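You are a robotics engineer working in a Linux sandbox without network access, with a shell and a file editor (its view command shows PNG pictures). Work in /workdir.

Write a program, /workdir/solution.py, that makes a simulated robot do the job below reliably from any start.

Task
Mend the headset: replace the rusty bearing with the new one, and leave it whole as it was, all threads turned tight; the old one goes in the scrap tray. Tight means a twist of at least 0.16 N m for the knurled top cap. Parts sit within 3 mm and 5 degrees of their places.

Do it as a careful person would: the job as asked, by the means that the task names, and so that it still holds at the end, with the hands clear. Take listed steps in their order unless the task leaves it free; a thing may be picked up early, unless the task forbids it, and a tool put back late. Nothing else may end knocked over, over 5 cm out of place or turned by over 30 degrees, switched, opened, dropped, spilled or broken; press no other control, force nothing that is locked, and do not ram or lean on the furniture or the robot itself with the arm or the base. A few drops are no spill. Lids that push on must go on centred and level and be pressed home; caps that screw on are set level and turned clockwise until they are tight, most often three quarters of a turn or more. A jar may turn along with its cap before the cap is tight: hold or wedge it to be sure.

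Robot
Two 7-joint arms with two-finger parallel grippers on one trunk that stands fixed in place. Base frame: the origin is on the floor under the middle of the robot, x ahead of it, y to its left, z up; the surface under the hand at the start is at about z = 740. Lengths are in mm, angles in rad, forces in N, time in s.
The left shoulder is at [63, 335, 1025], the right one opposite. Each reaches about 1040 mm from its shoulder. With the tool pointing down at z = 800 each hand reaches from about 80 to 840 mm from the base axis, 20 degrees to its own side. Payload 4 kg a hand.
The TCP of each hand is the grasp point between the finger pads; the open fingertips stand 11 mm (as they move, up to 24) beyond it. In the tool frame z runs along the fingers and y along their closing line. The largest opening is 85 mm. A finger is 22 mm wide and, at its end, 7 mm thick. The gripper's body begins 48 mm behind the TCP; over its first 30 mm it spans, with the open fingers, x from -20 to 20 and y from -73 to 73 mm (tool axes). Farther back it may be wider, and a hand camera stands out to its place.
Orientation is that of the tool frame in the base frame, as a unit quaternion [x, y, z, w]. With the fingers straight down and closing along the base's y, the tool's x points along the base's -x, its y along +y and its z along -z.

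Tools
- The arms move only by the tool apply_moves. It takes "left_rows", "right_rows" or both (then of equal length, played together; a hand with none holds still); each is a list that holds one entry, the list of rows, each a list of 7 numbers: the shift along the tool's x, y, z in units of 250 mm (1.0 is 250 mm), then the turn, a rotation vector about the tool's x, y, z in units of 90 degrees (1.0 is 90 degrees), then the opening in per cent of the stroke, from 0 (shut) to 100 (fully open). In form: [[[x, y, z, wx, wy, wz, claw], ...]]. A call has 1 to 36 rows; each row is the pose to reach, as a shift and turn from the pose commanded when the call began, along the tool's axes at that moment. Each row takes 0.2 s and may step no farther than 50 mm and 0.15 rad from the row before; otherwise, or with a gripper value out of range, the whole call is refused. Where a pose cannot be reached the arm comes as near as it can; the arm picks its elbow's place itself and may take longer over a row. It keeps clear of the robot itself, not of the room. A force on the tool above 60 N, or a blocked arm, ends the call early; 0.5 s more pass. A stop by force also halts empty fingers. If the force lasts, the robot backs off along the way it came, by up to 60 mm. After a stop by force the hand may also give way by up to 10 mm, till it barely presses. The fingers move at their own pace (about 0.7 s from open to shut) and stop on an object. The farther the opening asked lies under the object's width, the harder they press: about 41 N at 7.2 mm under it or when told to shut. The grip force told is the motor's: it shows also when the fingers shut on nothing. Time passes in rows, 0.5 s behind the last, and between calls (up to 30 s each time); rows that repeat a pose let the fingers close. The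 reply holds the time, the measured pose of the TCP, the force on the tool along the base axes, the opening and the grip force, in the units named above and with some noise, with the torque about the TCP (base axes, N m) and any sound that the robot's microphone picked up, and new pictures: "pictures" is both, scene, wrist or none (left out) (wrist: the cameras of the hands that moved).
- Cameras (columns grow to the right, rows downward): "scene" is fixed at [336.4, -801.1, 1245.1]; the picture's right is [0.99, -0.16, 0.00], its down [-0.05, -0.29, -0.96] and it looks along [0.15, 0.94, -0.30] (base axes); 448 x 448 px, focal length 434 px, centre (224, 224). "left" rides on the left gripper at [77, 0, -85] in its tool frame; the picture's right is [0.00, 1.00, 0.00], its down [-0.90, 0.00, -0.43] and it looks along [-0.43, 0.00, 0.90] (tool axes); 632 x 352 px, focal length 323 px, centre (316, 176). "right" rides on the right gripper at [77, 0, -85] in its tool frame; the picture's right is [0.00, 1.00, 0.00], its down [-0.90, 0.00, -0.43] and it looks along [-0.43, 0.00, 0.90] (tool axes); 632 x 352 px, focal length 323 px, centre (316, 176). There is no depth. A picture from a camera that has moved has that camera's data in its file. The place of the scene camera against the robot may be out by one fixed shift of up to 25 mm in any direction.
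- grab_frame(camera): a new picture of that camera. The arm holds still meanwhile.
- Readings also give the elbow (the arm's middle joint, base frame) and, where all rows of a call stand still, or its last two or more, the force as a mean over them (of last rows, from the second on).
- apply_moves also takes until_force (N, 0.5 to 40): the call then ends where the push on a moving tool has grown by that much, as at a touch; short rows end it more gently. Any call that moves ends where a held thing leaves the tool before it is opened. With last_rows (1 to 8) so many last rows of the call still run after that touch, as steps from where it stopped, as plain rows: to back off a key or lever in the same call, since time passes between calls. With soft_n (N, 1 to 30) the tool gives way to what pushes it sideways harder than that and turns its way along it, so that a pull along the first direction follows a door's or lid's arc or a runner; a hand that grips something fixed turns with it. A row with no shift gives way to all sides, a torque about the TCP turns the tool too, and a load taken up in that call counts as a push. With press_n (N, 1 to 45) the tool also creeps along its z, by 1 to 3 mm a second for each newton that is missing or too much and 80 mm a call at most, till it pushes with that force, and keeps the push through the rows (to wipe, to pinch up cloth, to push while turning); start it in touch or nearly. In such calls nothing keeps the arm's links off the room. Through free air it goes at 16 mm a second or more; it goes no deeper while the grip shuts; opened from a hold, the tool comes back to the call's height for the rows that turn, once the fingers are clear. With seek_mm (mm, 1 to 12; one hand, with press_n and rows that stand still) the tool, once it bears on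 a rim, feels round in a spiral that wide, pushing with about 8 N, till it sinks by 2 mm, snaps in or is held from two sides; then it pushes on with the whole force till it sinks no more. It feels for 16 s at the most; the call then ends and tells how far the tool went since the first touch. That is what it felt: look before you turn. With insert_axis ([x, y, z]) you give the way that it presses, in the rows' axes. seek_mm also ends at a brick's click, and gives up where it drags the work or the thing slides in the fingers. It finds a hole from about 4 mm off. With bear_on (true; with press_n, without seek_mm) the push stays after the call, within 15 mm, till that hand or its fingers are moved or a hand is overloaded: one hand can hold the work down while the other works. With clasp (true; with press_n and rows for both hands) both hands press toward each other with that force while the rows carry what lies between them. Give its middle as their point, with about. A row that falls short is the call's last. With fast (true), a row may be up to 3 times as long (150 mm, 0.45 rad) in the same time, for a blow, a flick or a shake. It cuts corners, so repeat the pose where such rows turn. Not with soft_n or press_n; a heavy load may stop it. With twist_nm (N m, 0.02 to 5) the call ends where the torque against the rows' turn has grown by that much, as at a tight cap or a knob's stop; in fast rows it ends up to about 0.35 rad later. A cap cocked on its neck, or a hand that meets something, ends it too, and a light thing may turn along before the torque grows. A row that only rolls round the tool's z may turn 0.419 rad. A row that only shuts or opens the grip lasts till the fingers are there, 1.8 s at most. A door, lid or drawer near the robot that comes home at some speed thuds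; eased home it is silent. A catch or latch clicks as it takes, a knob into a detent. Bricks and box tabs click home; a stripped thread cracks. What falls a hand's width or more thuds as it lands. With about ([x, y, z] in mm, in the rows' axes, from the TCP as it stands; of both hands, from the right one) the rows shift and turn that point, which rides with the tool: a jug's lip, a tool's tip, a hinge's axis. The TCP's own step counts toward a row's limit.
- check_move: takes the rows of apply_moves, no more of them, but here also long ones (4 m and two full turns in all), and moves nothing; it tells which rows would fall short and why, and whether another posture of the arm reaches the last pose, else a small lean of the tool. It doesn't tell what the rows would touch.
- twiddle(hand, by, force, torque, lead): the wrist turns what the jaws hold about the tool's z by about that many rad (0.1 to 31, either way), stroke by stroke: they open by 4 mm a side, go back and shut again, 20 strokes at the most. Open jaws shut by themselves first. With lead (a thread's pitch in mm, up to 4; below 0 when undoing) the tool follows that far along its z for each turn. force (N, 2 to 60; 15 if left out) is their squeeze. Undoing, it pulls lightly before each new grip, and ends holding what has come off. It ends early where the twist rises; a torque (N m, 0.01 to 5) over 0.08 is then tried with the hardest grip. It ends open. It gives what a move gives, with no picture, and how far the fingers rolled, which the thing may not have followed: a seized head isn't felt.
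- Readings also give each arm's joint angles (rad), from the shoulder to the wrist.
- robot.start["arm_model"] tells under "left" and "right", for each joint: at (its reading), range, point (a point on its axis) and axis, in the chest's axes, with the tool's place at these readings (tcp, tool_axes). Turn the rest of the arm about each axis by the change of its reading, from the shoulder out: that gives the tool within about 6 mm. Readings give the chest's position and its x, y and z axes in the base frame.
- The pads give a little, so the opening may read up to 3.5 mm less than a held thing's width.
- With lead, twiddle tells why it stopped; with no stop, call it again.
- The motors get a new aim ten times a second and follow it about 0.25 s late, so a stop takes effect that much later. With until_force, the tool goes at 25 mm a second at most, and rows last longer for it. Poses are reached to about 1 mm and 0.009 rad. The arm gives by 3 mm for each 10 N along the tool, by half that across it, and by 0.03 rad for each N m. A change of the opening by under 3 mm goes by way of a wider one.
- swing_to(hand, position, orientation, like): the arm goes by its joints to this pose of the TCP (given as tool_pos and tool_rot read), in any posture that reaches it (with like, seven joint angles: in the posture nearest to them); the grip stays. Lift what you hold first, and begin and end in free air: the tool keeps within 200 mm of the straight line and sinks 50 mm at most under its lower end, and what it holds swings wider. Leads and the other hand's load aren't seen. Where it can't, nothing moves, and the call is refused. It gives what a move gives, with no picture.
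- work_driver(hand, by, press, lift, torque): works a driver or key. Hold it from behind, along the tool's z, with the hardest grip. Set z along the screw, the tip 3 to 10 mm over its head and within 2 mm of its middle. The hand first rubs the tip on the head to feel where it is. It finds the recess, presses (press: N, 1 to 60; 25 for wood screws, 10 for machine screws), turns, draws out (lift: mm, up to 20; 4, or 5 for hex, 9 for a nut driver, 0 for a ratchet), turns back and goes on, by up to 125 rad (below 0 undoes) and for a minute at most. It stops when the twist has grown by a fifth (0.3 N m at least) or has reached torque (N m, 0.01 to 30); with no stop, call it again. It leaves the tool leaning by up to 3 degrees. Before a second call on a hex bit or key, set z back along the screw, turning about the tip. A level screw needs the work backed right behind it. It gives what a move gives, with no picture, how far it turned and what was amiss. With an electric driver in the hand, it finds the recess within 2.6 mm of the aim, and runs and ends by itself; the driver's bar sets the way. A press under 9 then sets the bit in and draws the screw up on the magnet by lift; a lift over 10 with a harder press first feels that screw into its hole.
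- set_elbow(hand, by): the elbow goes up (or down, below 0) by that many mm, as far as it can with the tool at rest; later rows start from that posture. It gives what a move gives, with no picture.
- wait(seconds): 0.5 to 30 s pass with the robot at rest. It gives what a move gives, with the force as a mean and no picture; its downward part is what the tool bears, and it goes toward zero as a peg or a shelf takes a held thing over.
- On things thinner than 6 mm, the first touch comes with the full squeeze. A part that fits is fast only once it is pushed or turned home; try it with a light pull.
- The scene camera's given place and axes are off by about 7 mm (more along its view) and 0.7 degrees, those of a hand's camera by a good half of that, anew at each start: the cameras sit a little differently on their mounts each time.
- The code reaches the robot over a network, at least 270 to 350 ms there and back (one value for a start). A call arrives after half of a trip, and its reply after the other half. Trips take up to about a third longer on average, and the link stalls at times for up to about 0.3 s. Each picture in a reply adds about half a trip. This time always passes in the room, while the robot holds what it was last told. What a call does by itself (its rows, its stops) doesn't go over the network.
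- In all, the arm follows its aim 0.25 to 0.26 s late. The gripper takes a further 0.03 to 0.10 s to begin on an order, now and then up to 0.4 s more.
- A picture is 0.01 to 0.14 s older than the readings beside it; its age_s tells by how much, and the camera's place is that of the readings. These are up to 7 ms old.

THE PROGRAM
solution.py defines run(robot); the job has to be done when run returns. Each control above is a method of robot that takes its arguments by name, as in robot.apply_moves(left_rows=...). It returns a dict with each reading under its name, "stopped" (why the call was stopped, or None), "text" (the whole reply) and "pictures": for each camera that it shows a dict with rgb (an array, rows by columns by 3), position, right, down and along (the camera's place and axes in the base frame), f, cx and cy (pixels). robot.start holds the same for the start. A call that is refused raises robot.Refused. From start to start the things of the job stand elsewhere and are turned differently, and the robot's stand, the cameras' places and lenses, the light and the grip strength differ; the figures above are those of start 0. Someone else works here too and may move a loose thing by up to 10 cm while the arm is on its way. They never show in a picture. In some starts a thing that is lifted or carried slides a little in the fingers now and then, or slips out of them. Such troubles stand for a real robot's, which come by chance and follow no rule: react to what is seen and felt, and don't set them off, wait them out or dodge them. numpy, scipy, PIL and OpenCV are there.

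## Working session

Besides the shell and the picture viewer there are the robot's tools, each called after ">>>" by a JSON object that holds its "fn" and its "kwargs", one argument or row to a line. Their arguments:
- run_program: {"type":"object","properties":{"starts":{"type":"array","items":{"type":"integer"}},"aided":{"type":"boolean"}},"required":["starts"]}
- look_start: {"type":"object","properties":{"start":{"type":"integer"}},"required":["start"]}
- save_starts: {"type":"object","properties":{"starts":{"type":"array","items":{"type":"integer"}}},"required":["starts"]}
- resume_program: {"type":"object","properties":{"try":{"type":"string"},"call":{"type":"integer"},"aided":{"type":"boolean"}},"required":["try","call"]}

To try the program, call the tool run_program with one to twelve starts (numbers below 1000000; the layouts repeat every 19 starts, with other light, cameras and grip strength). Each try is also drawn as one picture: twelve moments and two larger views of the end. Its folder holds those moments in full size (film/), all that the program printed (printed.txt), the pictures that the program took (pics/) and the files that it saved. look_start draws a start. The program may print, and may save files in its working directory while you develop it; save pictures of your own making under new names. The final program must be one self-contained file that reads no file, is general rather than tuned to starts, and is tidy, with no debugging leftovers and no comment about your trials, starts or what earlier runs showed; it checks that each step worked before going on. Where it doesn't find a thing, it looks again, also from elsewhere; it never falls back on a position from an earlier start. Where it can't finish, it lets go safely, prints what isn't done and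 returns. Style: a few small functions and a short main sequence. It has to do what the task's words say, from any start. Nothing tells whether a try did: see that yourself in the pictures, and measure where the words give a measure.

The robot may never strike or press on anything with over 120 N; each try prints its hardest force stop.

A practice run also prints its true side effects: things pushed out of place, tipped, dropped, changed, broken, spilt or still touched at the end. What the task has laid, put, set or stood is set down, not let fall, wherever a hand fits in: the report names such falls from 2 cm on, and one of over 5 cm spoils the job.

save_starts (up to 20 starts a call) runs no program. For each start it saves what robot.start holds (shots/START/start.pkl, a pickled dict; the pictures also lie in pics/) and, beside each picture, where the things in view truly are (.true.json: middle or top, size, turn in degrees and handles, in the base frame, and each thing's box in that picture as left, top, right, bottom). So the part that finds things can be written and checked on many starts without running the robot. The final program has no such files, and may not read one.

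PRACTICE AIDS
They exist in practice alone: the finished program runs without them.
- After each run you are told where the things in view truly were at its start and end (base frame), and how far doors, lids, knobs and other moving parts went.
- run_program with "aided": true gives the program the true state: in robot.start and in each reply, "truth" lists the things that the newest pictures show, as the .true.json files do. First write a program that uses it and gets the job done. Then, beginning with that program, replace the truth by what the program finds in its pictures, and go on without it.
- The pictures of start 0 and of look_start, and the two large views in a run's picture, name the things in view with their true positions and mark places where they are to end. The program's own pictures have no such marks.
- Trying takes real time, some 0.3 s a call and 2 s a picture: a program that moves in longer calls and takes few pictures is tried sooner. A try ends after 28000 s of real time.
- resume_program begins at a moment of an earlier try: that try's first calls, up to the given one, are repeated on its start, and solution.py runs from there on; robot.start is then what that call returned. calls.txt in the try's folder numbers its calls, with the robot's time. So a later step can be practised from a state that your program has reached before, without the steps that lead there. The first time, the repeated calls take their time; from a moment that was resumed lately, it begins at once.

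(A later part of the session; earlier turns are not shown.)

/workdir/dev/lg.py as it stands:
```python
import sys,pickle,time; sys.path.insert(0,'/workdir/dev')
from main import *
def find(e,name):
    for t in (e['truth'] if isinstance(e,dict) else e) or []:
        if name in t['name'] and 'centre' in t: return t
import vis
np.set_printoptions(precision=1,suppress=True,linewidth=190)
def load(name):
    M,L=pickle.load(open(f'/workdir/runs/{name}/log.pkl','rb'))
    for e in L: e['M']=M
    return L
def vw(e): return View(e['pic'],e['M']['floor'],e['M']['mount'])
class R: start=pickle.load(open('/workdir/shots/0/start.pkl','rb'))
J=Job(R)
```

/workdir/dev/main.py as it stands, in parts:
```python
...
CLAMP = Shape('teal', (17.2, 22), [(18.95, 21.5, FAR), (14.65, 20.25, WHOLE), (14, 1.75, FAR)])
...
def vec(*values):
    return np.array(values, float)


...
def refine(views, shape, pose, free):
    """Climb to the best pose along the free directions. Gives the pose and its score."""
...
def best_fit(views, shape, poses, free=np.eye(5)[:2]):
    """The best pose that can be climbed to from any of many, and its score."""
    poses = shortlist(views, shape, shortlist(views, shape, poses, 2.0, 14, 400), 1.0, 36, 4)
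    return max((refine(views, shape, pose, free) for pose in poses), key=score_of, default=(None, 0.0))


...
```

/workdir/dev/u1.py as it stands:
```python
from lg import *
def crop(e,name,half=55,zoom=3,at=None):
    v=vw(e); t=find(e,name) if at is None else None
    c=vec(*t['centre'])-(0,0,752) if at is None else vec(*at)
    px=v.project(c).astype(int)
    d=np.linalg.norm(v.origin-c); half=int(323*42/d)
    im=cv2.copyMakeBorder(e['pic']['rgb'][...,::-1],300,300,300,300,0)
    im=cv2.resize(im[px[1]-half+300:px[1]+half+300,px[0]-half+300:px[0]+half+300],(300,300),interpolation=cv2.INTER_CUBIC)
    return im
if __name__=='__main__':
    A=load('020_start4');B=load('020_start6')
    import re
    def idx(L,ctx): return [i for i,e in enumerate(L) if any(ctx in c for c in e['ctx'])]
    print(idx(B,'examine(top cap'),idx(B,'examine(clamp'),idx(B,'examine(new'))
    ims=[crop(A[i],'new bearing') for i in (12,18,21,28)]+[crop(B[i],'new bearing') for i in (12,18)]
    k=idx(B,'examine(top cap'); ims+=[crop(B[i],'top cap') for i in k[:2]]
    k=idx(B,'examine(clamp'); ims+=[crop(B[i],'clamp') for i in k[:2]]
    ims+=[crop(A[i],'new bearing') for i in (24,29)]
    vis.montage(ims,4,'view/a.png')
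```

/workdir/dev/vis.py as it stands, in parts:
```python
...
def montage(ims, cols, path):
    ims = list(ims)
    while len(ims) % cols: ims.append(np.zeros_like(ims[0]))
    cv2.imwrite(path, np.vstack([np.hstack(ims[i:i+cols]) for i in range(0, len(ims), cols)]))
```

```bash
cd /workdir; f=runs/024_start0/trace.txt; sed -n '/bring(compression ring,park/,/put_on(new/p' $f | cut -c1-170 | head -100; sed -n '/bring(orange spacer,put_on/,$p' $f | cut -c1-170 | head -150
```

```text
> bring(compression ring,park)
 > feel_top(compression ring)
  #85 t375.8    [603.1, -88.4, 320.9] [-19.5, 0.3] F 0.9  op 32.7   PIC27
  #86 t381.4   until_f=5 [601.8, -89.1, 252.4] [-20.0, 0.2] F 2.0  op 32.7 row 21 : TOUCH  
 < feel_top = 229.08
 > take_off(compression ring,229.08)
  > straddle(compression ring,224.40)
   #87 t382.9    [601.6, -88.8, 254.4] [-20.0, 0.1] F 0.1  op 49.6   
   #88 t384.1    [601.7, -88.9, 254.3] [-20.0, 0.2] F 0.7  op 49.6   
   #89 t385.5   until_f=8 [601.2, -88.4, 248.0] [-20.0, 0.2] F 0.9  op 49.6   
   #90 t386.8    [601.0, -88.8, 247.2] [-20.0, 0.2] F 1.1  op 49.6   
  #91 t388.3    [601.2, -89.1, 247.6] [-20.0, 0.1] F 1.6  op 36.0   
  #92 t392.1   until_f=20 [602.6, -90.2, 315.3] [-20.1, -0.5] F 0.9  op 25.2 row 15 : the held thing left the tool  
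  #93 t393.6    [602.1, -90.3, 314.0] [-20.1, -0.5] F 0.6  op 49.4   
  #94 t394.7    [602.3, -89.8, 320.4] [-20.1, -0.4] F 0.7  op 49.4   
 < take_off = False
 > feel_top(compression ring)
  #95 t396.1    [601.2, -89.1, 321.5] [-20.1, 0.0] F 1.2  op 32.5   PIC28
  #96 t401.6   until_f=5 [601.3, -89.3, 252.4] [-20.1, 0.0] F 1.2  op 32.5 row 21 : TOUCH  
 < feel_top = 229.08
 > take_off(compression ring,229.08)
  > straddle(compression ring,224.40)
   #97 t403.1    [601.0, -88.9, 253.6] [-20.0, 0.1] F 0.7  op 49.3   
   #98 t404.2    [600.8, -88.7, 254.5] [-20.0, 0.1] F 0.4  op 49.3   
   #99 t405.6   until_f=8 [601.2, -88.6, 247.9] [-19.6, 0.0] F 0.9  op 49.3   
   #100 t406.9    [601.1, -88.3, 246.9] [-20.0, 0.2] F 0.9  op 49.3   
   #101 t408.3    [601.4, -89.5, 248.1] [-20.0, 0.2] F 1.4  op 49.3   
   #102 t409.7    [601.4, -89.5, 247.7] [-20.0, 0.2] F 0.3  op 49.3   
  #103 t411.2    [601.6, -89.4, 247.8] [-20.1, -0.1] F 1.8  op 35.7   
  #104 t415.2   until_f=20 [600.6, -88.4, 319.6] [-19.7, -0.1] F 1.1  op 35.7   
 < take_off = True
 > park(compression ring)
  > set_down(compression ring,[421.4, 96.2],0)
   #105 t419.8    [423.1, 95.9, 38.7] [-20.2, 0.0] F 0.9  op 35.7   
   #106 t422.1   until_f=3 [421.8, 96.3, 23.9] [-20.2, 0.0] F 0.9  op 35.7 row 7 : TOUCH  
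   #107 t423.8    [421.7, 96.3, 23.9] [-20.2, 0.0] F 0.4  op 47.2   
   #108 t425.3    [422.3, 96.2, 73.8] [-20.2, 0.0] F 0.9  op 47.2   PIC29
   < confirm = True
     pose [421.6, 97.1, 0.0, 0.0, 0.0] flipped False TRUE [421.0, 96.0] z0..5 yaw -86.0 tilt 0
  < set_down = True
 < park = True
> find_tray()
 #109 t427.5    [387.3, 147.0, 170.6] [-19.7, 0.0] F 0.9  op 47.2   PIC30
 > look_for(scrap tray,spot_tray)
 < look_for = [433.5, 253.5]
> bring(rusty bearing,scrap)
 > feel_top(rusty bearing)
  #110 t432.0    [601.4, -88.6, 322.9] [-19.7, 0.1] F 0.7  op 32.0   PIC31
  #111 t437.8   until_f=5 [601.8, -89.1, 247.2] [-19.7, 0.0] F 0.8  op 32.2 row 22 : TOUCH  
 < feel_top = 223.88
 > take_off(rusty bearing,223.88)
  > straddle(rusty bearing,219.40)
   #112 t439.2    [601.7, -88.7, 249.3] [-19.7, 0.0] F 0.9  op 54.5   
   #113 t440.4    [601.7, -88.7, 249.2] [-20.2, 0.0] F 0.6  op 54.5   
   #114 t441.7   until_f=8 [600.8, -88.6, 241.0] [-20.2, 0.0] F 0.7  op 54.5   
   #115 t443.0    [601.8, -88.7, 242.5] [-20.2, 0.0] F 0.7  op 54.5   
   #116 t444.4    [601.3, -88.7, 242.2] [-20.2, 0.0] F 0.9  op 54.5   
  #117 t445.9    [601.3, -88.9, 242.1] [-20.2, 0.0] F 0.4  op 40.7   
  #118 t449.9   until_f=20 [600.4, -88.6, 319.4] [-20.2, 0.0] F 0.9  op 40.7   
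 < take_off = True
 > scrap(rusty bearing)
  > set_down(rusty bearing,[422.8, 236.6],4)
   #119 t455.3    [423.4, 235.8, 43.1] [-19.8, -0.2] F 0.8  op 40.7   
   #120 t457.7   until_f=3 [422.7, 236.4, 29.3] [-19.8, -0.3] F 0.5  op 40.7 row 7 : TOUCH  
   #121 t459.2    [422.6, 236.4, 29.4] [-19.8, -0.2] F 1.3  op 52.4   
   #122 t460.9    [423.0, 236.7, 78.8] [-19.8, -0.2] F 0.7  op 52.4   PIC32
   < confirm = True
     pose [423.4, 237.5, 4.0, 0.0, 0.0] flipped False TRUE [423.0, 237.0] z4..11 yaw -90.0 tilt 0
  < set_down = True
  > find_tray()
   #123 t463.5    [387.9, 147.9, 170.0] [-20.4, 0.0] F 0.9  op 52.4   PIC33
   > look_for(scrap tray,spot_tray)
   < look_for = [433.4, 252.8]
 < scrap = True
> bring(new bearing,put_on)
 > pick_up(new bearing)
  > locate(new bearing)
   #124 t467.1    [416.4, -219.6, 77.8] [-20.0, 0.1] F 0.9  op 54.4   PIC34
   < confirm = True
     pose [416.3, -219.3, 10.0, 0.0, 0.0] flipped False TRUE [416.0, -220.0] z10..17 yaw -90.0 tilt 0
  #125 t468.7    [416.3, -219.8, 77.7] [-20.0, -0.0] F 0.5  op 54.4   
  #126 t471.6   until_f=8 [416.1, -218.8, 27.2] [-20.0, 0.1] F 1.2  op 54.4   
  #127 t473.2    [416.1, -218.9, 27.3] [-20.0, -0.0] F 1.5  op 40.3   
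  #128 t474.7    [415.5, -218.9, 78.2] [-20.1, 0.1] F 1.3  op 40.3   
 < pick_up = True
 > put_on(new bearing)
> bring(orange spacer,put_on)
 > pick_up(orange spacer)
  > locate(orange spacer)
   #177 t612.9    [424.5, 32.2, 71.5] [-20.0, -0.2] F 1.0  op 49.6   PIC46
   < confirm = False
     pose [422.0, 31.5, 0.0, 0.0, 0.0] flipped False TRUE [436.0, -57.0] z0..10 yaw -87.0 tilt 0
   > examine(orange spacer,[422.0, 31.5, 0.0, 0.0, 0.0])
    #178 t614.9    [404.7, -16.6, 100.1] [-20.0, -0.2] F 0.8  op 85.1   PIC47
    #179 t616.9    [439.4, 78.5, 100.0] [-20.0, -0.1] F 0.9  op 85.1   PIC48
    < triangulate((view,view),orange,where) = (None,0.00)
   < examine = False
     pose None flipped False TRUE [436.0, -57.0] z0..10 yaw -87.0 tilt 0
   #180 t620.8    [451.5, -88.3, 240.3] [-20.0, -0.1] F 0.4  op 85.1   PIC49
   < guess = [437.0, -55.8, 0.0, 0.0, 0.0]
   > examine(orange spacer,[437.0, -55.8, 0.0, 0.0, 0.0])
    #181 t623.3    [419.2, -103.4, 99.9] [-20.1, 0.1] F 0.5  op 85.1   PIC50
    #182 t625.4    [454.3, -9.0, 100.9] [-20.1, 0.1] F 1.2  op 85.1   PIC51
    < triangulate((view,view),orange,where) = ([436.1, -56.1, 0.0, 0.0, 0.0],0.70)
   < examine = True
     pose [436.1, -56.1, 0.0, 0.0, 0.0] flipped False TRUE [436.0, -57.0] z0..10 yaw -87.0 tilt 0
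  #183 t634.8    [435.2, -56.3, 73.4] [-20.0, 0.1] F 0.3  op 49.0   
  #184 t637.7   until_f=8 [435.8, -55.8, 22.3] [-20.0, 0.1] F 0.8  op 49.0   
  #185 t639.1    [435.8, -55.6, 23.2] [-20.0, 0.1] F 0.9  op 49.0   
  #186 t640.8    [435.7, -55.6, 23.2] [-20.0, 0.1] F 0.3  op 35.5   
  #187 t642.4    [436.0, -56.6, 73.5] [-20.0, -0.1] F 1.0  op 35.5   
 < pick_up = True
 > put_on(orange spacer)
  #188 t646.0    [599.7, -89.2, 320.0] [-20.0, -0.1] F 0.2  op 35.5   PIC52
    held [-0.6, 0.9, 23.1] tilt 0.00
  > enter(orange spacer,276)
   #189 t649.9   until_f=4 [600.1, -89.7, 289.8] [-20.0, -0.1] F 0.3  op 35.5   
  < enter = True
  #190 t652.0   until_f=9 [600.1, -89.4, 268.4] [-20.0, -0.1] F 3.2  op 35.5   
  #191 t653.5    [600.1, -90.2, 265.1] [-20.0, -0.1] F 0.2  op 49.8   
  #192 t655.1    [599.9, -90.1, 319.5] [-20.0, -0.1] F 0.6  op 49.8   
  > feel_top(orange spacer)
   #193 t656.4    [600.9, -88.5, 322.1] [-20.0, -0.2] F 1.0  op 32.4   PIC53
   #194 t660.6   until_f=5 [601.4, -88.9, 278.8] [-20.0, 0.0] F 1.1  op 32.4 row 14 : TOUCH  
  < feel_top = 255.48
 < put_on = True
> bring(clamp,put_on)
 > pick_up(clamp)
  > locate(clamp)
   #195 t666.9    [450.7, -298.5, 70.6] [-90.2, 0.2] F 0.6  op 52.3   PIC54
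   < confirm = True
     pose [451.2, -299.3, 0.0, 0.0, 0.0] flipped False TRUE [451.0, -294.0] z0..22 yaw -90.0 tilt 0
  #196 t668.5    [451.9, -299.3, 72.7] [-90.2, 0.3] F 0.7  op 52.3   
  #197 t671.4   until_f=8 [450.7, -299.0, 22.1] [-90.6, 0.3] F 0.7  op 52.3   
  #198 t673.1    [451.3, -299.7, 22.8] [-90.3, -0.1] F 0.8  op 52.3   
  #199 t675.2    [451.8, -299.5, 22.9] [-90.4, 0.0] F 1.8  op 37.7   
  #200 t676.7    [452.4, -300.4, 72.4] [-90.4, -0.0] F 1.2  op 37.7   
 < pick_up = True
 > put_on(clamp)
  #201 t681.3    [601.9, -88.8, 319.8] [-89.7, 0.1] F 0.9  op 37.7   PIC55
    held [2.4, -0.2, 20.6] tilt 0.00
  > enter(clamp,276)
   #202 t684.7   until_f=4 [601.1, -89.8, 298.0] [-90.5, 0.3] F 1.4  op 37.7 row 9 : TOUCH  
   #203 t703.4   press_n=8 seek_mm=4 [601.4, -90.5, 278.7] [-91.0, 1.7] F 15.1  op 37.7  ['the right tool went since the first touch: [0.3, -0.7, -5.5]'] 
  < enter = True
  #204 t704.7   until_f=9 [601.6, -90.1, 278.7] [-90.9, 0.4] F 19.6  op 37.7   
  #205 t706.3    [603.2, -100.6, 263.4] [-91.5, -1.5] F 0.7  op 52.6   
  #206 t707.9    [601.9, -89.9, 273.9] [-90.9, -0.1] F 1.0  op 52.6   
  #207 t709.5    [600.9, -90.0, 320.0] [-90.9, -0.2] F 1.2  op 52.6   
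  > feel_top(clamp)
   #208 t710.9    [601.1, -88.8, 321.7] [-90.0, -0.1] F 0.9  op 32.9   PIC56
   #209 t713.9   until_f=5 [600.6, -88.5, 301.0] [-90.0, -0.1] F 0.2  op 32.9 row 8 : TOUCH  
  < feel_top = 277.68
 < put_on = False
 > feel_top(clamp)
  #210 t715.2    [601.5, -89.0, 321.2] [-90.2, 0.5] F 0.9  op 32.9   PIC57
  #211 t718.2   until_f=5 [601.3, -89.3, 300.9] [-90.0, -0.1] F 0.4  op 32.9 row 8 : TOUCH  
 < feel_top = 277.58
 > take_off(clamp,277.58)
  > straddle(clamp,254)
   #212 t719.8    [601.3, -89.4, 303.2] [-90.0, -0.1] F 0.8  op 52.7   
   #213 t720.9    [601.4, -88.2, 302.9] [-84.9, -0.1] F 0.6  op 52.7   
   #214 t723.0   until_f=8 [601.0, -88.8, 276.5] [-84.4, -0.1] F 1.0  op 52.7   
  #215 t724.7    [601.0, -88.9, 276.7] [-84.4, 0.0] F 1.1  op 37.5   
  #216 t727.4   until_f=20 [601.7, -89.1, 320.0] [-84.9, 0.1] F 0.6  op 37.5   
 < take_off = True
 > put_on(clamp)
  #217 t728.7    [600.6, -89.3, 319.7] [-89.4, -0.1] F 0.8  op 37.5   PIC58
    held [-0.9, 0.1, 20.6] tilt 0.00
  > enter(clamp,276)
   #218 t732.7   until_f=4 [601.1, -87.9, 287.4] [-90.4, -0.2] F 2.5  op 37.5   
  < enter = True
  #219 t734.5   until_f=9 [600.9, -88.2, 276.6] [-90.9, -0.2] F 5.2  op 37.5   
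  #220 t736.0    [601.4, -87.8, 272.4] [-91.0, -0.2] F 0.6  op 52.8   
  #221 t737.5    [601.0, -87.8, 319.7] [-90.6, 0.2] F 1.7  op 52.8   
  > feel_top(clamp)
   #222 t738.8    [600.7, -89.1, 321.6] [-90.2, 0.2] F 0.4  op 32.7   PIC59
   #223 t741.8   until_f=5 [602.0, -89.0, 300.9] [-90.2, 0.2] F 1.7  op 32.7 row 8 : TOUCH  
  < feel_top = 277.58
 < put_on = True
> bring(top cap,put_on)
 > pick_up(top cap)
  > locate(top cap)
   #224 t747.3    [495.9, -218.5, 85.0] [-19.7, 0.1] F 0.4  op 49.7   PIC60
   < confirm = True
     pose [496.7, -217.8, 14.0, 0.0, 0.0] flipped False TRUE [497.0, -219.0] z3..26 yaw -93.0 tilt 0
  #225 t748.8    [496.0, -218.1, 84.3] [-19.7, -0.1] F 0.9  op 49.7   
  #226 t751.7   until_f=8 [496.8, -219.0, 33.3] [-20.1, 0.2] F 1.0  op 49.7   
  #227 t753.1    [497.0, -218.1, 34.4] [-20.1, 0.0] F 0.8  op 49.7   
  #228 t754.6    [496.9, -218.1, 34.5] [-20.1, 0.0] F 1.1  op 35.4   
  #229 t756.2    [497.4, -219.2, 83.9] [-19.9, 0.0] F 0.4  op 35.4   
 < pick_up = True
 > put_on(top cap)
  #230 t760.4    [600.8, -87.7, 321.3] [-19.8, -0.0] F 1.0  op 35.4   PIC61
    held [0.1, 0.9, 20.4] tilt 0.00
  > enter(top cap,286)
   #231 t763.6   until_f=4 [600.9, -89.5, 302.9] [-19.9, 0.1] F 0.6  op 35.4 row 9 : TOUCH  
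  < enter = True
  #232 t765.4    [600.9, -89.5, 302.9] [-19.8, 0.1] F 0.5  op 50.0   
  #233 t766.5    [601.0, -88.9, 319.2] [-19.8, 0.1] F 0.8  op 50.0   
  > feel_top(top cap)
   #234 t767.8    [601.1, -88.8, 322.2] [-20.4, 0.1] F 0.5  op 31.8   PIC62
   #235 t770.0   until_f=5 [601.8, -88.9, 317.7] [-20.4, -0.1] F 1.8  op 31.8 row 4 : TOUCH  
  < feel_top = 294.38
 < put_on = True
> tighten()
 > feel_top(top cap)
  #236 t771.3    [600.8, -88.7, 321.9] [-19.9, -0.2] F 1.0  op 31.8   PIC63
  #237 t773.4   until_f=5 [600.7, -88.6, 317.8] [-19.9, -0.2] F 1.2  op 31.8 row 4 : TOUCH  
 < feel_top = 294.48
 > straddle(top cap,283.48)
  #238 t774.9    [601.4, -89.2, 319.0] [-19.9, -0.1] F 0.4  op 49.8   
  #239 t776.0    [601.6, -89.0, 320.6] [-19.9, 0.3] F 0.2  op 49.8   
  #240 t777.5   until_f=8 [600.6, -88.8, 306.8] [-19.9, 0.5] F 1.0  op 49.8   
 #241 t814.4  twidd hand=right by=9.4 lead=1.0 force=20 torque=0.24800000000000003 [601.3, -89.7, 306.7] [-198.8, -0.2] F 2.0  op 51.9  ['fingers rolled: 9.407', 'strokes
 #242 t816.0    [601.3, -89.6, 306.7] [-198.8, -0.1] F 0.5  op 49.8   
 #243 t817.1    [601.3, -89.8, 319.6] [-198.8, -0.2] F 0.9  op 49.8   
 > feel_top(top cap)
  #244 t821.6    [601.2, -89.3, 321.2] [-64.8, 0.1] F 1.2  op 32.0   
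  #245 t823.9    [601.2, -89.2, 321.7] [-20.1, 0.0] F 1.0  op 32.0   PIC64
  #246 t826.2   until_f=5 [601.6, -89.1, 316.2] [-20.1, 0.0] F 1.1  op 32.0 row 4 : TOUCH  
 < feel_top = 292.88
 > straddle(top cap,281.88)
  #247 t827.8    [601.3, -88.9, 318.1] [-20.1, 0.0] F 1.3  op 50.2   
  #248 t829.1    [601.4, -88.9, 318.1] [-20.1, 0.0] F 0.9  op 50.2   
  #249 t830.8   until_f=8 [601.2, -88.8, 305.8] [-19.7, 0.0] F 0.6  op 50.2   
  #250 t832.3    [601.4, -88.9, 304.9] [-19.7, 0.0] F 0.5  op 50.2   
 #251 t869.2  twidd hand=right by=9.4 lead=1.0 force=20 torque=0.24800000000000003 [601.2, -89.8, 304.5] [-198.9, -0.5] F 0.6  op 53.2  ['fingers rolled: 9.407', 'strokes
 #252 t870.8    [601.2, -89.7, 304.4] [-198.9, -0.3] F 0.9  op 50.5   
 #253 t872.0    [601.1, -89.9, 319.3] [-198.9, -0.3] F 0.3  op 50.5   
 > feel_top(top cap)
  #254 t876.6    [601.5, -89.5, 321.9] [-64.5, 0.1] F 1.1  op 32.7   
  #255 t878.9    [600.7, -88.8, 322.2] [-19.9, 0.0] F 1.2  op 32.7   PIC65
  #256 t881.2   until_f=5 [600.8, -88.3, 314.6] [-20.0, 0.0] F 1.0  op 32.7 row 5 : TOUCH  
 < feel_top = 291.28
 > straddle(top cap,281)
```

View /workdir/runs/024_start0/film.png

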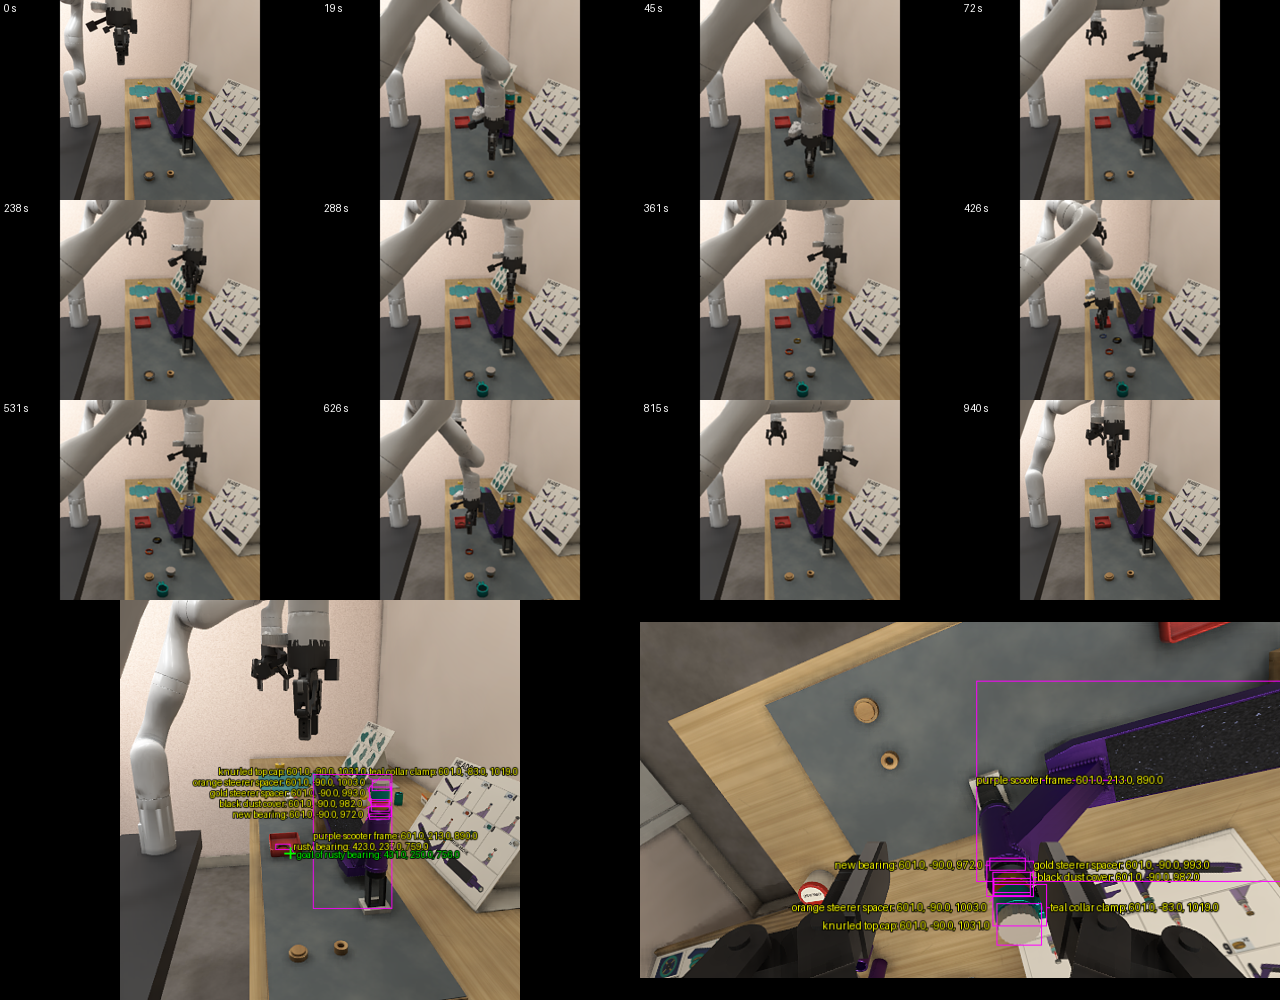

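```bash
cd /workdir; cat > dev/a.py <<'E'
from lg import *
KEY = {'top cap': 'top cap', 'clamp': 'clamp', 'orange spacer': 'orange', 'gold spacer': 'gold', 'dust cover': 'dust', 'compression ring': 'compression', 'rusty bearing': 'rusty', 'new bearing': 'new bearing'}
for run in sys.argv[1:]:
    L=load(run); print(run)
    for i,e in enumerate(L):
        if e['opening'] and 30<e['opening']<46 and e['ctx'] and e['ctx'][-1].startswith(('put_on','set_down','enter')):
            name=e['ctx'][-1].split('(')[1].split(',')[0].rstrip(')'); t=find(e,KEY[name])
            if t: print('  ',i,e['t'],e['ctx'][-1][:28],Rot.from_quat(e['rot']).inv().apply(vec(*t['centre'])-e['pos']),'bottom',round(e['pos'][2]-t['foot_top_z'][0],1),'tilt',t['tilt'],'yaw',t['yaw'])
E
python3 dev/a.py 024_start0 024_start5 021_start3; grep -E "held \[|seek|enter =" runs/024_start[05]/trace.txt | cut -c1-200; grep -n -B1 -A3 "seek_mm" runs/024_start0/calls.txt | cut -c1-300 | head -30
```

```text
024_start0
   16 243.5 set_down(top cap,[496.2, -21 [-0.1  0.6 20.6] bottom 32.6 tilt 0 yaw -93.0
   25 365.2 set_down(dust cover,[486.4,  [ 0.8 -0.3 11.7] bottom 17.7 tilt 1 yaw -90.0
   35 479.0 put_on(new bearing) [-0.3  0.4 13.7] bottom 17.7 tilt 1 yaw -90.0
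   38 516.4 put_on(compression ring) [ 0.3 -0.5 20.9] bottom 23.9 tilt 1 yaw -85.0
   41 555.3 put_on(dust cover) [ 1.6  0.3 11.8] bottom 16.8 tilt 0 yaw -90.0
   44 592.0 put_on(gold spacer) [ 0.   0.1 17.5] bottom 23.5 tilt 1 yaw -89.0
   52 646.0 put_on(orange spacer) [-0.2  0.2 18. ] bottom 23.0 tilt 0 yaw -86.0
   55 681.3 put_on(clamp) [ 6.8  0.1 12.8] bottom 25.8 tilt 4 yaw -90.0
   58 728.7 put_on(clamp) [5.3 0.4 9.7] bottom 20.7 tilt 0 yaw -90.0
   61 760.4 put_on(top cap) [-0.3 -0.2 20.3] bottom 31.3 tilt 0 yaw -92.0
024_start5
   16 242.6 set_down(top cap,[546.9, -27 [-0.5 -0.2 19.7] bottom 31.7 tilt 0 yaw -92.0
   25 364.9 set_down(dust cover,[536.7,  [ 1.3 -0.3 10.8] bottom 16.8 tilt 0 yaw -90.0
   34 456.8 put_on(new bearing) [ 0.5  0.1 13.2] bottom 17.2 tilt 1 yaw -90.0
   37 495.0 put_on(compression ring) [ 1.4  0.4 19.3] bottom 22.3 tilt 1 yaw -88.0
   40 529.9 put_on(dust cover) [ 2.   0.3 10.9] bottom 16.9 tilt 1 yaw -89.0
   43 565.1 put_on(gold spacer) [ 1.2  0.2 18.5] bottom 23.5 tilt 0 yaw -89.0
   46 602.8 put_on(orange spacer) [ 1.7  0.  18.8] bottom 23.8 tilt 1 yaw -89.0
   49 637.2 put_on(clamp) [ 6.8 -0.1 12.2] bottom 24.2 tilt 3 yaw -89.0
   52 676.7 put_on(top cap) [-0.4 -0.2 19.6] bottom 31.6 tilt 1 yaw -92.0
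021_start3
   16 244.0 set_down(top cap,[545.3, -22 [ 0.5 -0.1 20.7] bottom 32.7 tilt 0 yaw -93.0
   25 363.4 set_down(dust cover,[534.8,  [ 0.5 -0.3 10.6] bottom 16.6 tilt 1 yaw -79.0
   41 500.8 put_on(new bearing) [-0.2 -0.6 14. ] bottom 18.0 tilt 1 yaw -89.0
   44 537.7 put_on(compression ring) [ 0.3 -0.1 20.4] bottom 23.4 tilt 1 yaw -89.0
   45 542.6 enter(compression ring,276) [ 0.3 -0.3 20.8] bottom 23.8 tilt 1 yaw -89.0
   46 547.0 enter(compression ring,276) [ 0.4 -0.  20.5] bottom 24.5 tilt 5 yaw -89.0
   47 551.1 enter(compression ring,276) [ 0.8 -0.4 20.3] bottom 26.3 tilt 10 yaw -88.0
   50 585.6 put_on(dust cover) [ 1.6 -0.1 11. ] bottom 17.0 tilt 0 yaw -79.0
   51 591.5 enter(dust cover,276) [ 1.4 -0.3 10.5] bottom 16.5 tilt 0 yaw -80.0
   52 595.6 enter(dust cover,276) [ 1.6 -0.4 10.7] bottom 16.7 tilt 0 yaw -80.0
   55 627.4 put_on(gold spacer) [-0.7 -0.2 17.5] bottom 22.5 tilt 0 yaw -77.0
   58 663.6 put_on(gold spacer) [-1.1 -0.3 17.5] bottom 22.5 tilt 0 yaw -83.0
   61 695.3 put_on(orange spacer) [-0.2 -0.6 18. ] bottom 23.0 tilt 0 yaw -87.0
   62 700.4 enter(orange spacer,276) [-0.3 -0.4 17.4] bottom 22.4 tilt 0 yaw -86.0
   63 704.5 enter(orange spacer,276) [ 0.1  0.3 17.3] bottom 22.3 tilt 0 yaw -86.0
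   66 739.6 put_on(clamp) [ 7.8 -0.1 12.6] bottom 25.6 tilt 5 yaw -92.0
   67 744.1 enter(clamp,276) [ 8.2 -0.3 13.3] bottom 26.3 tilt 5 yaw -92.0
   68 747.7 enter(clamp,276) [ 7.4 -0.1 12.6] bottom 25.6 tilt 5 yaw -92.0
   69 751.1 enter(clamp,276) [ 8.3  0.2 12.5] bottom 25.5 tilt 5 yaw -92.0
   70 754.7 enter(clamp,276) [ 7.6 -0.1 13.1] bottom 25.0 tilt 4 yaw -92.0
   71 758.4 enter(clamp,276) [ 7.5 -0.2 12.4] bottom 25.4 tilt 4 yaw -92.0
   72 762.7 enter(clamp,276) [ 7.5 -0.2 12.3] bottom 25.3 tilt 4 yaw -92.0
   73 765.8 enter(clamp,276) [ 7.7 -0.2 13.3] bottom 25.3 tilt 4 yaw -92.0
   76 795.5 put_on(clamp) [ 6.3 -0.3 12.1] bottom 23.1 tilt 1 yaw -92.0
   79 824.0 put_on(top cap) [ 0.1 -0.3 19.2] bottom 31.2 tilt 1 yaw -94.0
   80 828.2 enter(top cap,286) [-0.   0.4 19.8] bottom 31.8 tilt 1 yaw -94.0
runs/024_start0/trace.txt:   #31 t237.6  twidd hand=right by=-9.4 lead=-1.0 force=30 [601.3, -90.1, 308.4] [9.8, -0.2] F 1.2  op 35.7 it has come off its thread and is still held ['fingers rolled: -6.
runs/024_start0/trace.txt:     held [1.0, 0.9, 20.9] tilt 0.23
runs/024_start0/trace.txt:     held [-0.7, 0.5, 16.9] tilt 0.00
runs/024_start0/trace.txt:    held [-0.1, 0.9, 17.2] tilt 0.00
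runs/024_start0/trace.txt:  < enter = True
runs/024_start0/trace.txt:    held [-0.0, 0.6, 23.2] tilt 0.00
runs/024_start0/trace.txt:   #144 t525.9   press_n=8 seek_mm=4 [601.4, -90.1, 247.5] [-19.9, -0.7] F 0.2  op 35.3 row 2 : it sank and bears again, or is held from two sides ['the right tool went since
runs/024_start0/trace.txt:  < enter = True
runs/024_start0/trace.txt:    held [1.1, 0.8, 16.9] tilt 0.00
runs/024_start0/trace.txt:  < enter = True
runs/024_start0/trace.txt:    held [-0.1, 0.8, 23.1] tilt 0.00
runs/024_start0/trace.txt:  < enter = True
runs/024_start0/trace.txt:    held [-0.6, 0.9, 23.1] tilt 0.00
runs/024_start0/trace.txt:  < enter = True
runs/024_start0/trace.txt:    held [2.4, -0.2, 20.6] tilt 0.00
runs/024_start0/trace.txt:   #203 t703.4   press_n=8 seek_mm=4 [601.4, -90.5, 278.7] [-91.0, 1.7] F 15.1  op 37.7  ['the right tool went since the first touch: [0.3, -0.7, -5.5]'] 
runs/024_start0/trace.txt:  < enter = True
runs/024_start0/trace.txt:    held [-0.9, 0.1, 20.6] tilt 0.00
runs/024_start0/trace.txt:  < enter = True
runs/024_start0/trace.txt:    held [0.1, 0.9, 20.4] tilt 0.00
runs/024_start0/trace.txt:  < enter = True
runs/024_start5/trace.txt:   #30 t236.6  twidd hand=right by=-9.4 lead=-1.0 force=30 [651.2, -139.9, 306.8] [0.3, 0.1] F 0.6  op 35.5 it has come off its thread and is still held ['fingers rolled: -6.
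runs/024_start5/trace.txt:     held [-0.7, -0.3, 20.9] tilt -0.11
runs/024_start5/trace.txt:     held [0.6, -0.3, 16.8] tilt 0.00
runs/024_start5/trace.txt:    held [-0.9, -0.2, 17.7] tilt 0.00
runs/024_start5/trace.txt:  < enter = True
runs/024_start5/trace.txt:    held [0.4, -0.2, 21.4] tilt 0.00
runs/024_start5/trace.txt:  < enter = True
runs/024_start5/trace.txt:    held [-0.2, 0.1, 17.0] tilt 0.00
runs/024_start5/trace.txt:  < enter = True
runs/024_start5/trace.txt:    held [0.2, -0.3, 23.5] tilt 0.00
runs/024_start5/trace.txt:  < enter = True
runs/024_start5/trace.txt:    held [0.1, -0.2, 23.8] tilt 0.00
runs/024_start5/trace.txt:  < enter = True
runs/024_start5/trace.txt:    held [2.8, 0.9, 19.7] tilt 0.00
runs/024_start5/trace.txt:   #190 t646.5   press_n=8 seek_mm=4 [651.3, -140.4, 278.8] [-91.1, 0.8] F 0.6  op 37.7 row 2 : it sank and bears again, or is held from two sides ['the right tool went since
runs/024_start5/trace.txt:  < enter = True
runs/024_start5/trace.txt:    held [-0.9, -0.5, 20.4] tilt 0.00
runs/024_start5/trace.txt:  < enter = True
```

```bash
cd /workdir; python3 dev/a.py 015_start1 015_start7 021_start5 2>&1 | grep -E "start|clamp"; sed -n '/bring(clamp,put_on/,/bring(top cap,put/p' runs/021_start3/trace.txt | grep -E "#|TRUE" | cut -c1-130 | head -60; cat > dev/m.py <<'E'
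from lg import *
from u1 import crop
A=load('024_start0');B=load('024_start5')
ims=[crop(A[i],'clamp') for i in (54,55,58)]+[crop(B[i],'clamp') for i in (48,49)]+[crop(A[13],'clamp')]
vis.montage([cv2.resize(i,(420,420),interpolation=cv2.INTER_CUBIC) for i in ims],3,'view/a.png')
E
python3 dev/m.py
```

```text
015_start1
   43 645.4 put_on(clamp) [ 6.6 -0.3 11.5] bottom 23.5 tilt 0 yaw -89.0
015_start7
   44 672.8 put_on(clamp) [ 7.3 -0.2 11.7] bottom 22.7 tilt 0 yaw -87.0
021_start5
   #228 t724.5    [498.4, -298.6, 70.2] [-93.1, -0.2] F 0.3  op 52.6   PIC65
     pose [499.1, -301.3, 0.0, 0.0, 0.0] flipped False TRUE [500.0, -294.0] z0..22 yaw -93.0 tilt 0
  #229 t725.9    [497.9, -301.5, 56.5] [-92.6, 0.1] F 0.8  op 52.6   
  #230 t728.1   until_f=8 [497.7, -303.2, 24.5] [-92.6, 0.1] F 0.8  op 52.6   
  #231 t729.4    [498.8, -302.7, 24.1] [-93.0, 0.0] F 1.5  op 52.6   
  #232 t730.7    [499.9, -302.1, 23.3] [-93.0, 0.0] F 0.7  op 52.6   
  #233 t731.9    [498.1, -301.3, 22.7] [-92.4, 0.0] F 0.6  op 52.6   
  #234 t733.2    [499.6, -302.2, 23.0] [-92.4, 0.0] F 1.6  op 52.6   
  #235 t734.6    [499.0, -301.0, 22.8] [-93.0, 0.0] F 3.3  op 37.8   
  #236 t739.6    [646.8, -89.9, 324.6] [-91.8, 0.2] F 1.1  op 37.8   PIC66
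   #237 t742.8   until_f=4 [651.8, -94.0, 300.7] [-91.5, -0.1] F 1.0  op 37.8 row 9 : the force on the tool changed by as much as 
   #238 t744.1    [652.2, -94.2, 308.3] [-91.3, 0.2] F 0.4  op 37.8   PIC67
   #239 t746.5   until_f=4 [651.4, -93.5, 300.6] [-91.4, 0.0] F 0.6  op 37.8 row 6 : the force on the tool changed by as much as w
   #240 t747.7    [652.0, -93.3, 308.6] [-91.3, -0.2] F 0.5  op 37.8   PIC68
   #241 t749.9   until_f=4 [650.4, -95.9, 300.8] [-91.5, 0.0] F 0.7  op 37.8 row 4 : the force on the tool changed by as much as w
   #242 t751.1    [650.7, -95.2, 308.5] [-91.5, -0.2] F 0.5  op 37.8   PIC69
   #243 t753.4   until_f=4 [651.7, -94.7, 300.6] [-91.9, 0.4] F 0.7  op 37.8 row 5 : the force on the tool changed by as much as w
   #244 t754.7    [651.9, -94.7, 308.0] [-91.8, 0.4] F 0.4  op 37.8   PIC70
   #245 t757.1   until_f=4 [650.2, -93.6, 300.3] [-91.5, 0.2] F 0.5  op 37.8 row 6 : the force on the tool changed by as much as w
   #246 t758.4    [649.0, -92.5, 308.4] [-91.5, -0.1] F 0.7  op 37.8   PIC71
   #247 t761.4   until_f=4 [650.8, -90.8, 289.8] [-91.5, 0.1] F 2.7  op 37.8   
   #248 t762.7    [651.1, -90.5, 295.3] [-91.3, 0.2] F 4.4  op 37.8   PIC72
   #249 t764.6   until_f=4 [650.8, -90.6, 295.8] [-91.5, 0.2] F 2.1  op 37.8 row 3 : the force on the tool changed by as much as w
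   #250 t765.8    [651.0, -90.7, 303.3] [-91.5, -0.0] F 0.5  op 37.8   PIC73
  #251 t768.1   until_f=20 [650.8, -90.7, 325.5] [-91.5, 0.3] F 0.4  op 37.8   
    #252 t773.0    [500.3, -303.6, 36.0] [-91.1, 0.0] F 1.8  op 37.8   
    #253 t775.1   until_f=3 [501.8, -300.0, 25.4] [-91.1, 0.0] F 0.7  op 37.8 row 6 : the force on the tool changed by as much as 
    #254 t776.8    [501.1, -300.3, 25.5] [-91.1, 0.0] F 0.4  op 50.7   
    #255 t778.2    [502.3, -299.7, 75.2] [-91.1, 0.0] F 1.2  op 50.7   PIC74
      pose [500.4, -300.2, 0.0, 0.0, 0.0] flipped False TRUE [502.0, -293.0] z0..22 yaw -92.0 tilt 0
   #256 t780.3    [500.7, -299.6, 72.3] [-91.9, 0.0] F 0.3  op 52.7   PIC75
     pose [500.6, -300.1, 0.0, 0.0, 0.0] flipped False TRUE [502.0, -293.0] z0..22 yaw -92.0 tilt 0
  #257 t781.7    [501.2, -300.1, 55.7] [-91.9, -0.0] F 0.9  op 52.7   
  #258 t783.9   until_f=8 [501.1, -298.7, 22.2] [-91.9, -0.0] F 0.7  op 52.7   
  #259 t785.2    [500.2, -299.2, 24.1] [-92.4, 0.0] F 1.2  op 52.7   
  #260 t786.4    [499.8, -299.2, 23.1] [-92.4, -0.0] F 1.7  op 52.7   
  #261 t787.7    [501.7, -300.0, 23.1] [-92.4, 0.0] F 0.7  op 52.7   
  #262 t789.0    [500.2, -299.4, 21.9] [-91.9, 0.0] F 1.1  op 52.7   
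  #263 t790.4    [500.3, -299.0, 22.8] [-91.9, 0.0] F 2.4  op 37.6   
  #264 t795.5    [647.0, -91.3, 325.1] [-91.8, 0.1] F 0.9  op 37.6   PIC76
   #265 t799.2   until_f=4 [650.6, -89.6, 291.5] [-91.8, -0.2] F 0.7  op 37.6   
  #266 t800.9   until_f=9 [651.1, -89.7, 278.6] [-91.9, -0.1] F 4.4  op 37.6   
  #267 t802.2    [652.0, -89.2, 275.5] [-91.9, -0.1] F 0.7  op 53.1   
  #268 t803.6    [651.8, -88.0, 324.0] [-91.9, 0.2] F 0.7  op 53.1   
   #269 t804.9    [651.2, -89.9, 324.3] [-90.2, 0.0] F 0.2  op 32.9   PIC77
   #270 t807.9   until_f=5 [650.4, -90.0, 300.9] [-90.1, 0.1] F 0.4  op 32.9 row 9 : the force on the tool changed by as much as w
```

View /workdir/view/a.png

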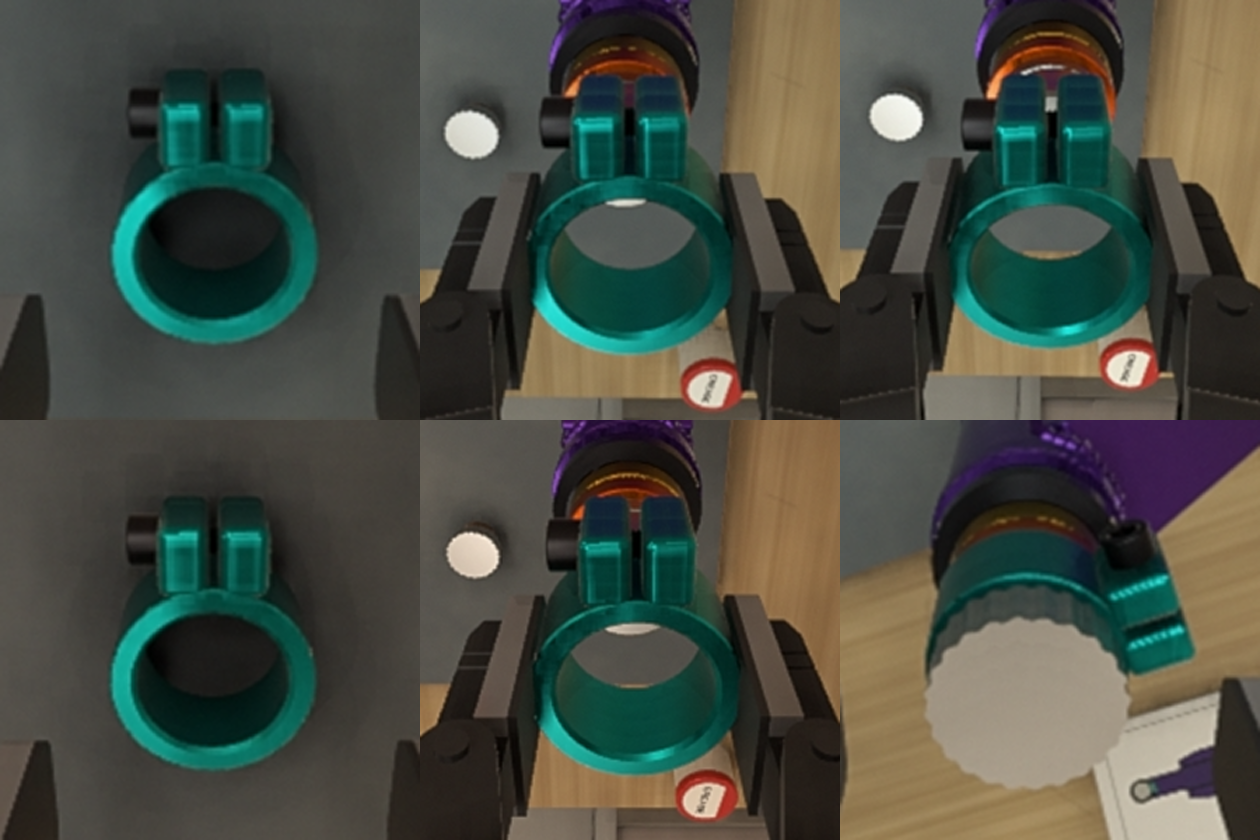

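```bash
cd /workdir; cat > dev/m.py <<'E'
from lg import *
for run,idx in [('021_start3',(66,67,69,72,76)),('024_start0',(55,58)),('024_start5',(49,)),('015_start1',(43,)),('015_start7',(44,))]:
    L=load(run)
    for i in idx:
        e=L[i]; v=vw(e); rot=Rot.from_quat(e['rot']); pos=vec(*e['pos'])-(0,0,e['M']['floor']); t=find(e,'clamp')
        x,y,z=np.c_[rot.as_matrix().T,np.zeros((3,2))]
        noted=np.r_[pos+rot.apply((0,0,22.6)),0,0]
        grid = noted + np.mgrid[-6:6:0.8, -0.8:0.9:0.8, -14:6:1.0].reshape(3, -1).T @ np.array([x, y, z])
        sight=np.r_[noted[:3] - v.origin, 0, 0] / 70
        pose, score = best_fit([v], CLAMP, grid, [x, y, sight])
        # tilt about the top circle
        til=np.r_[-x[:3]*20*np.radians(2),2*y[:2]]
        out=[]
        for free in ([x,y,sight,til],[x,y,til]):
            st=pose if len(free)==4 else pose + (pose - noted) @ z * (0.7 * x - z)
            p2,s2=max((refine([v],CLAMP,st+k*til,free) for k in (-2,0,2,4)),key=score_of)
            out+= [rot.inv().apply(p2[:3]-pos),round(p2[3:]@y[:2],1),round(s2,2)]
        print(run,i,'true tilt',t['tilt'],rot.inv().apply(pose[:3]-pos),round(score,2),'|',*out)
E
python3 dev/m.py
```

```text
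021_start3 66 true tilt 5 [ 3.8 -1.  19.9] 0.46 | [-0.3 -0.9 23.2] -5.1 0.6 [ 0.3 -0.9 22.6] -4.9 0.6
021_start3 67 true tilt 5 [ 3.7 -0.5 20.4] 0.43 | [ 0.3 -0.6 22.8] -5.1 0.57 [ 0.5 -0.6 22.6] -5.0 0.57
021_start3 69 true tilt 5 [ 3.2 -0.7 20.4] 0.42 | [ 0.2 -0.5 22.8] -5.5 0.58 [ 0.5 -0.5 22.6] -5.2 0.58
021_start3 72 true tilt 4 [ 4.  -0.7 19.9] 0.44 | [ 0.8 -0.5 22.4] -3.6 0.5 [ 0.2 -0.5 22.6] -4.7 0.5
021_start3 76 true tilt 1 [-0.4 -0.8 22.6] 0.56 | [-0.8 -0.8 22.9] -0.7 0.56 [-0.5 -0.8 22.6] -0.5 0.56
024_start0 55 true tilt 4 [ 2.5 -0.2 20.5] 0.52 | [ 0.5 -0.2 22.1] -4.0 0.61 [-0.  -0.2 22.6] -4.2 0.61
024_start0 58 true tilt 0 [-0.7  0.1 20.3] 0.57 | [-0.7  0.1 20.3] -0.2 0.57 [-3.   0.1 22.6] -1.2 0.54
024_start5 49 true tilt 3 [ 2.8  0.9 19.8] 0.5 | [-0.3  0.8 22.1] -3.9 0.59 [-0.9  0.8 22.6] -4.0 0.59
015_start1 43 true tilt 0 [ 0.2 -0.3 22.7] 0.58 | [ 0.1 -0.3 22.7] -0.4 0.58 [ 0.2 -0.3 22.6] -0.2 0.58
015_start7 44 true tilt 0 [ 0.3 -0.1 23. ] 0.58 | [ 0.4 -0.1 23. ] 0.1 0.58 [ 0.9 -0.2 22.6] 0.5 0.58
```

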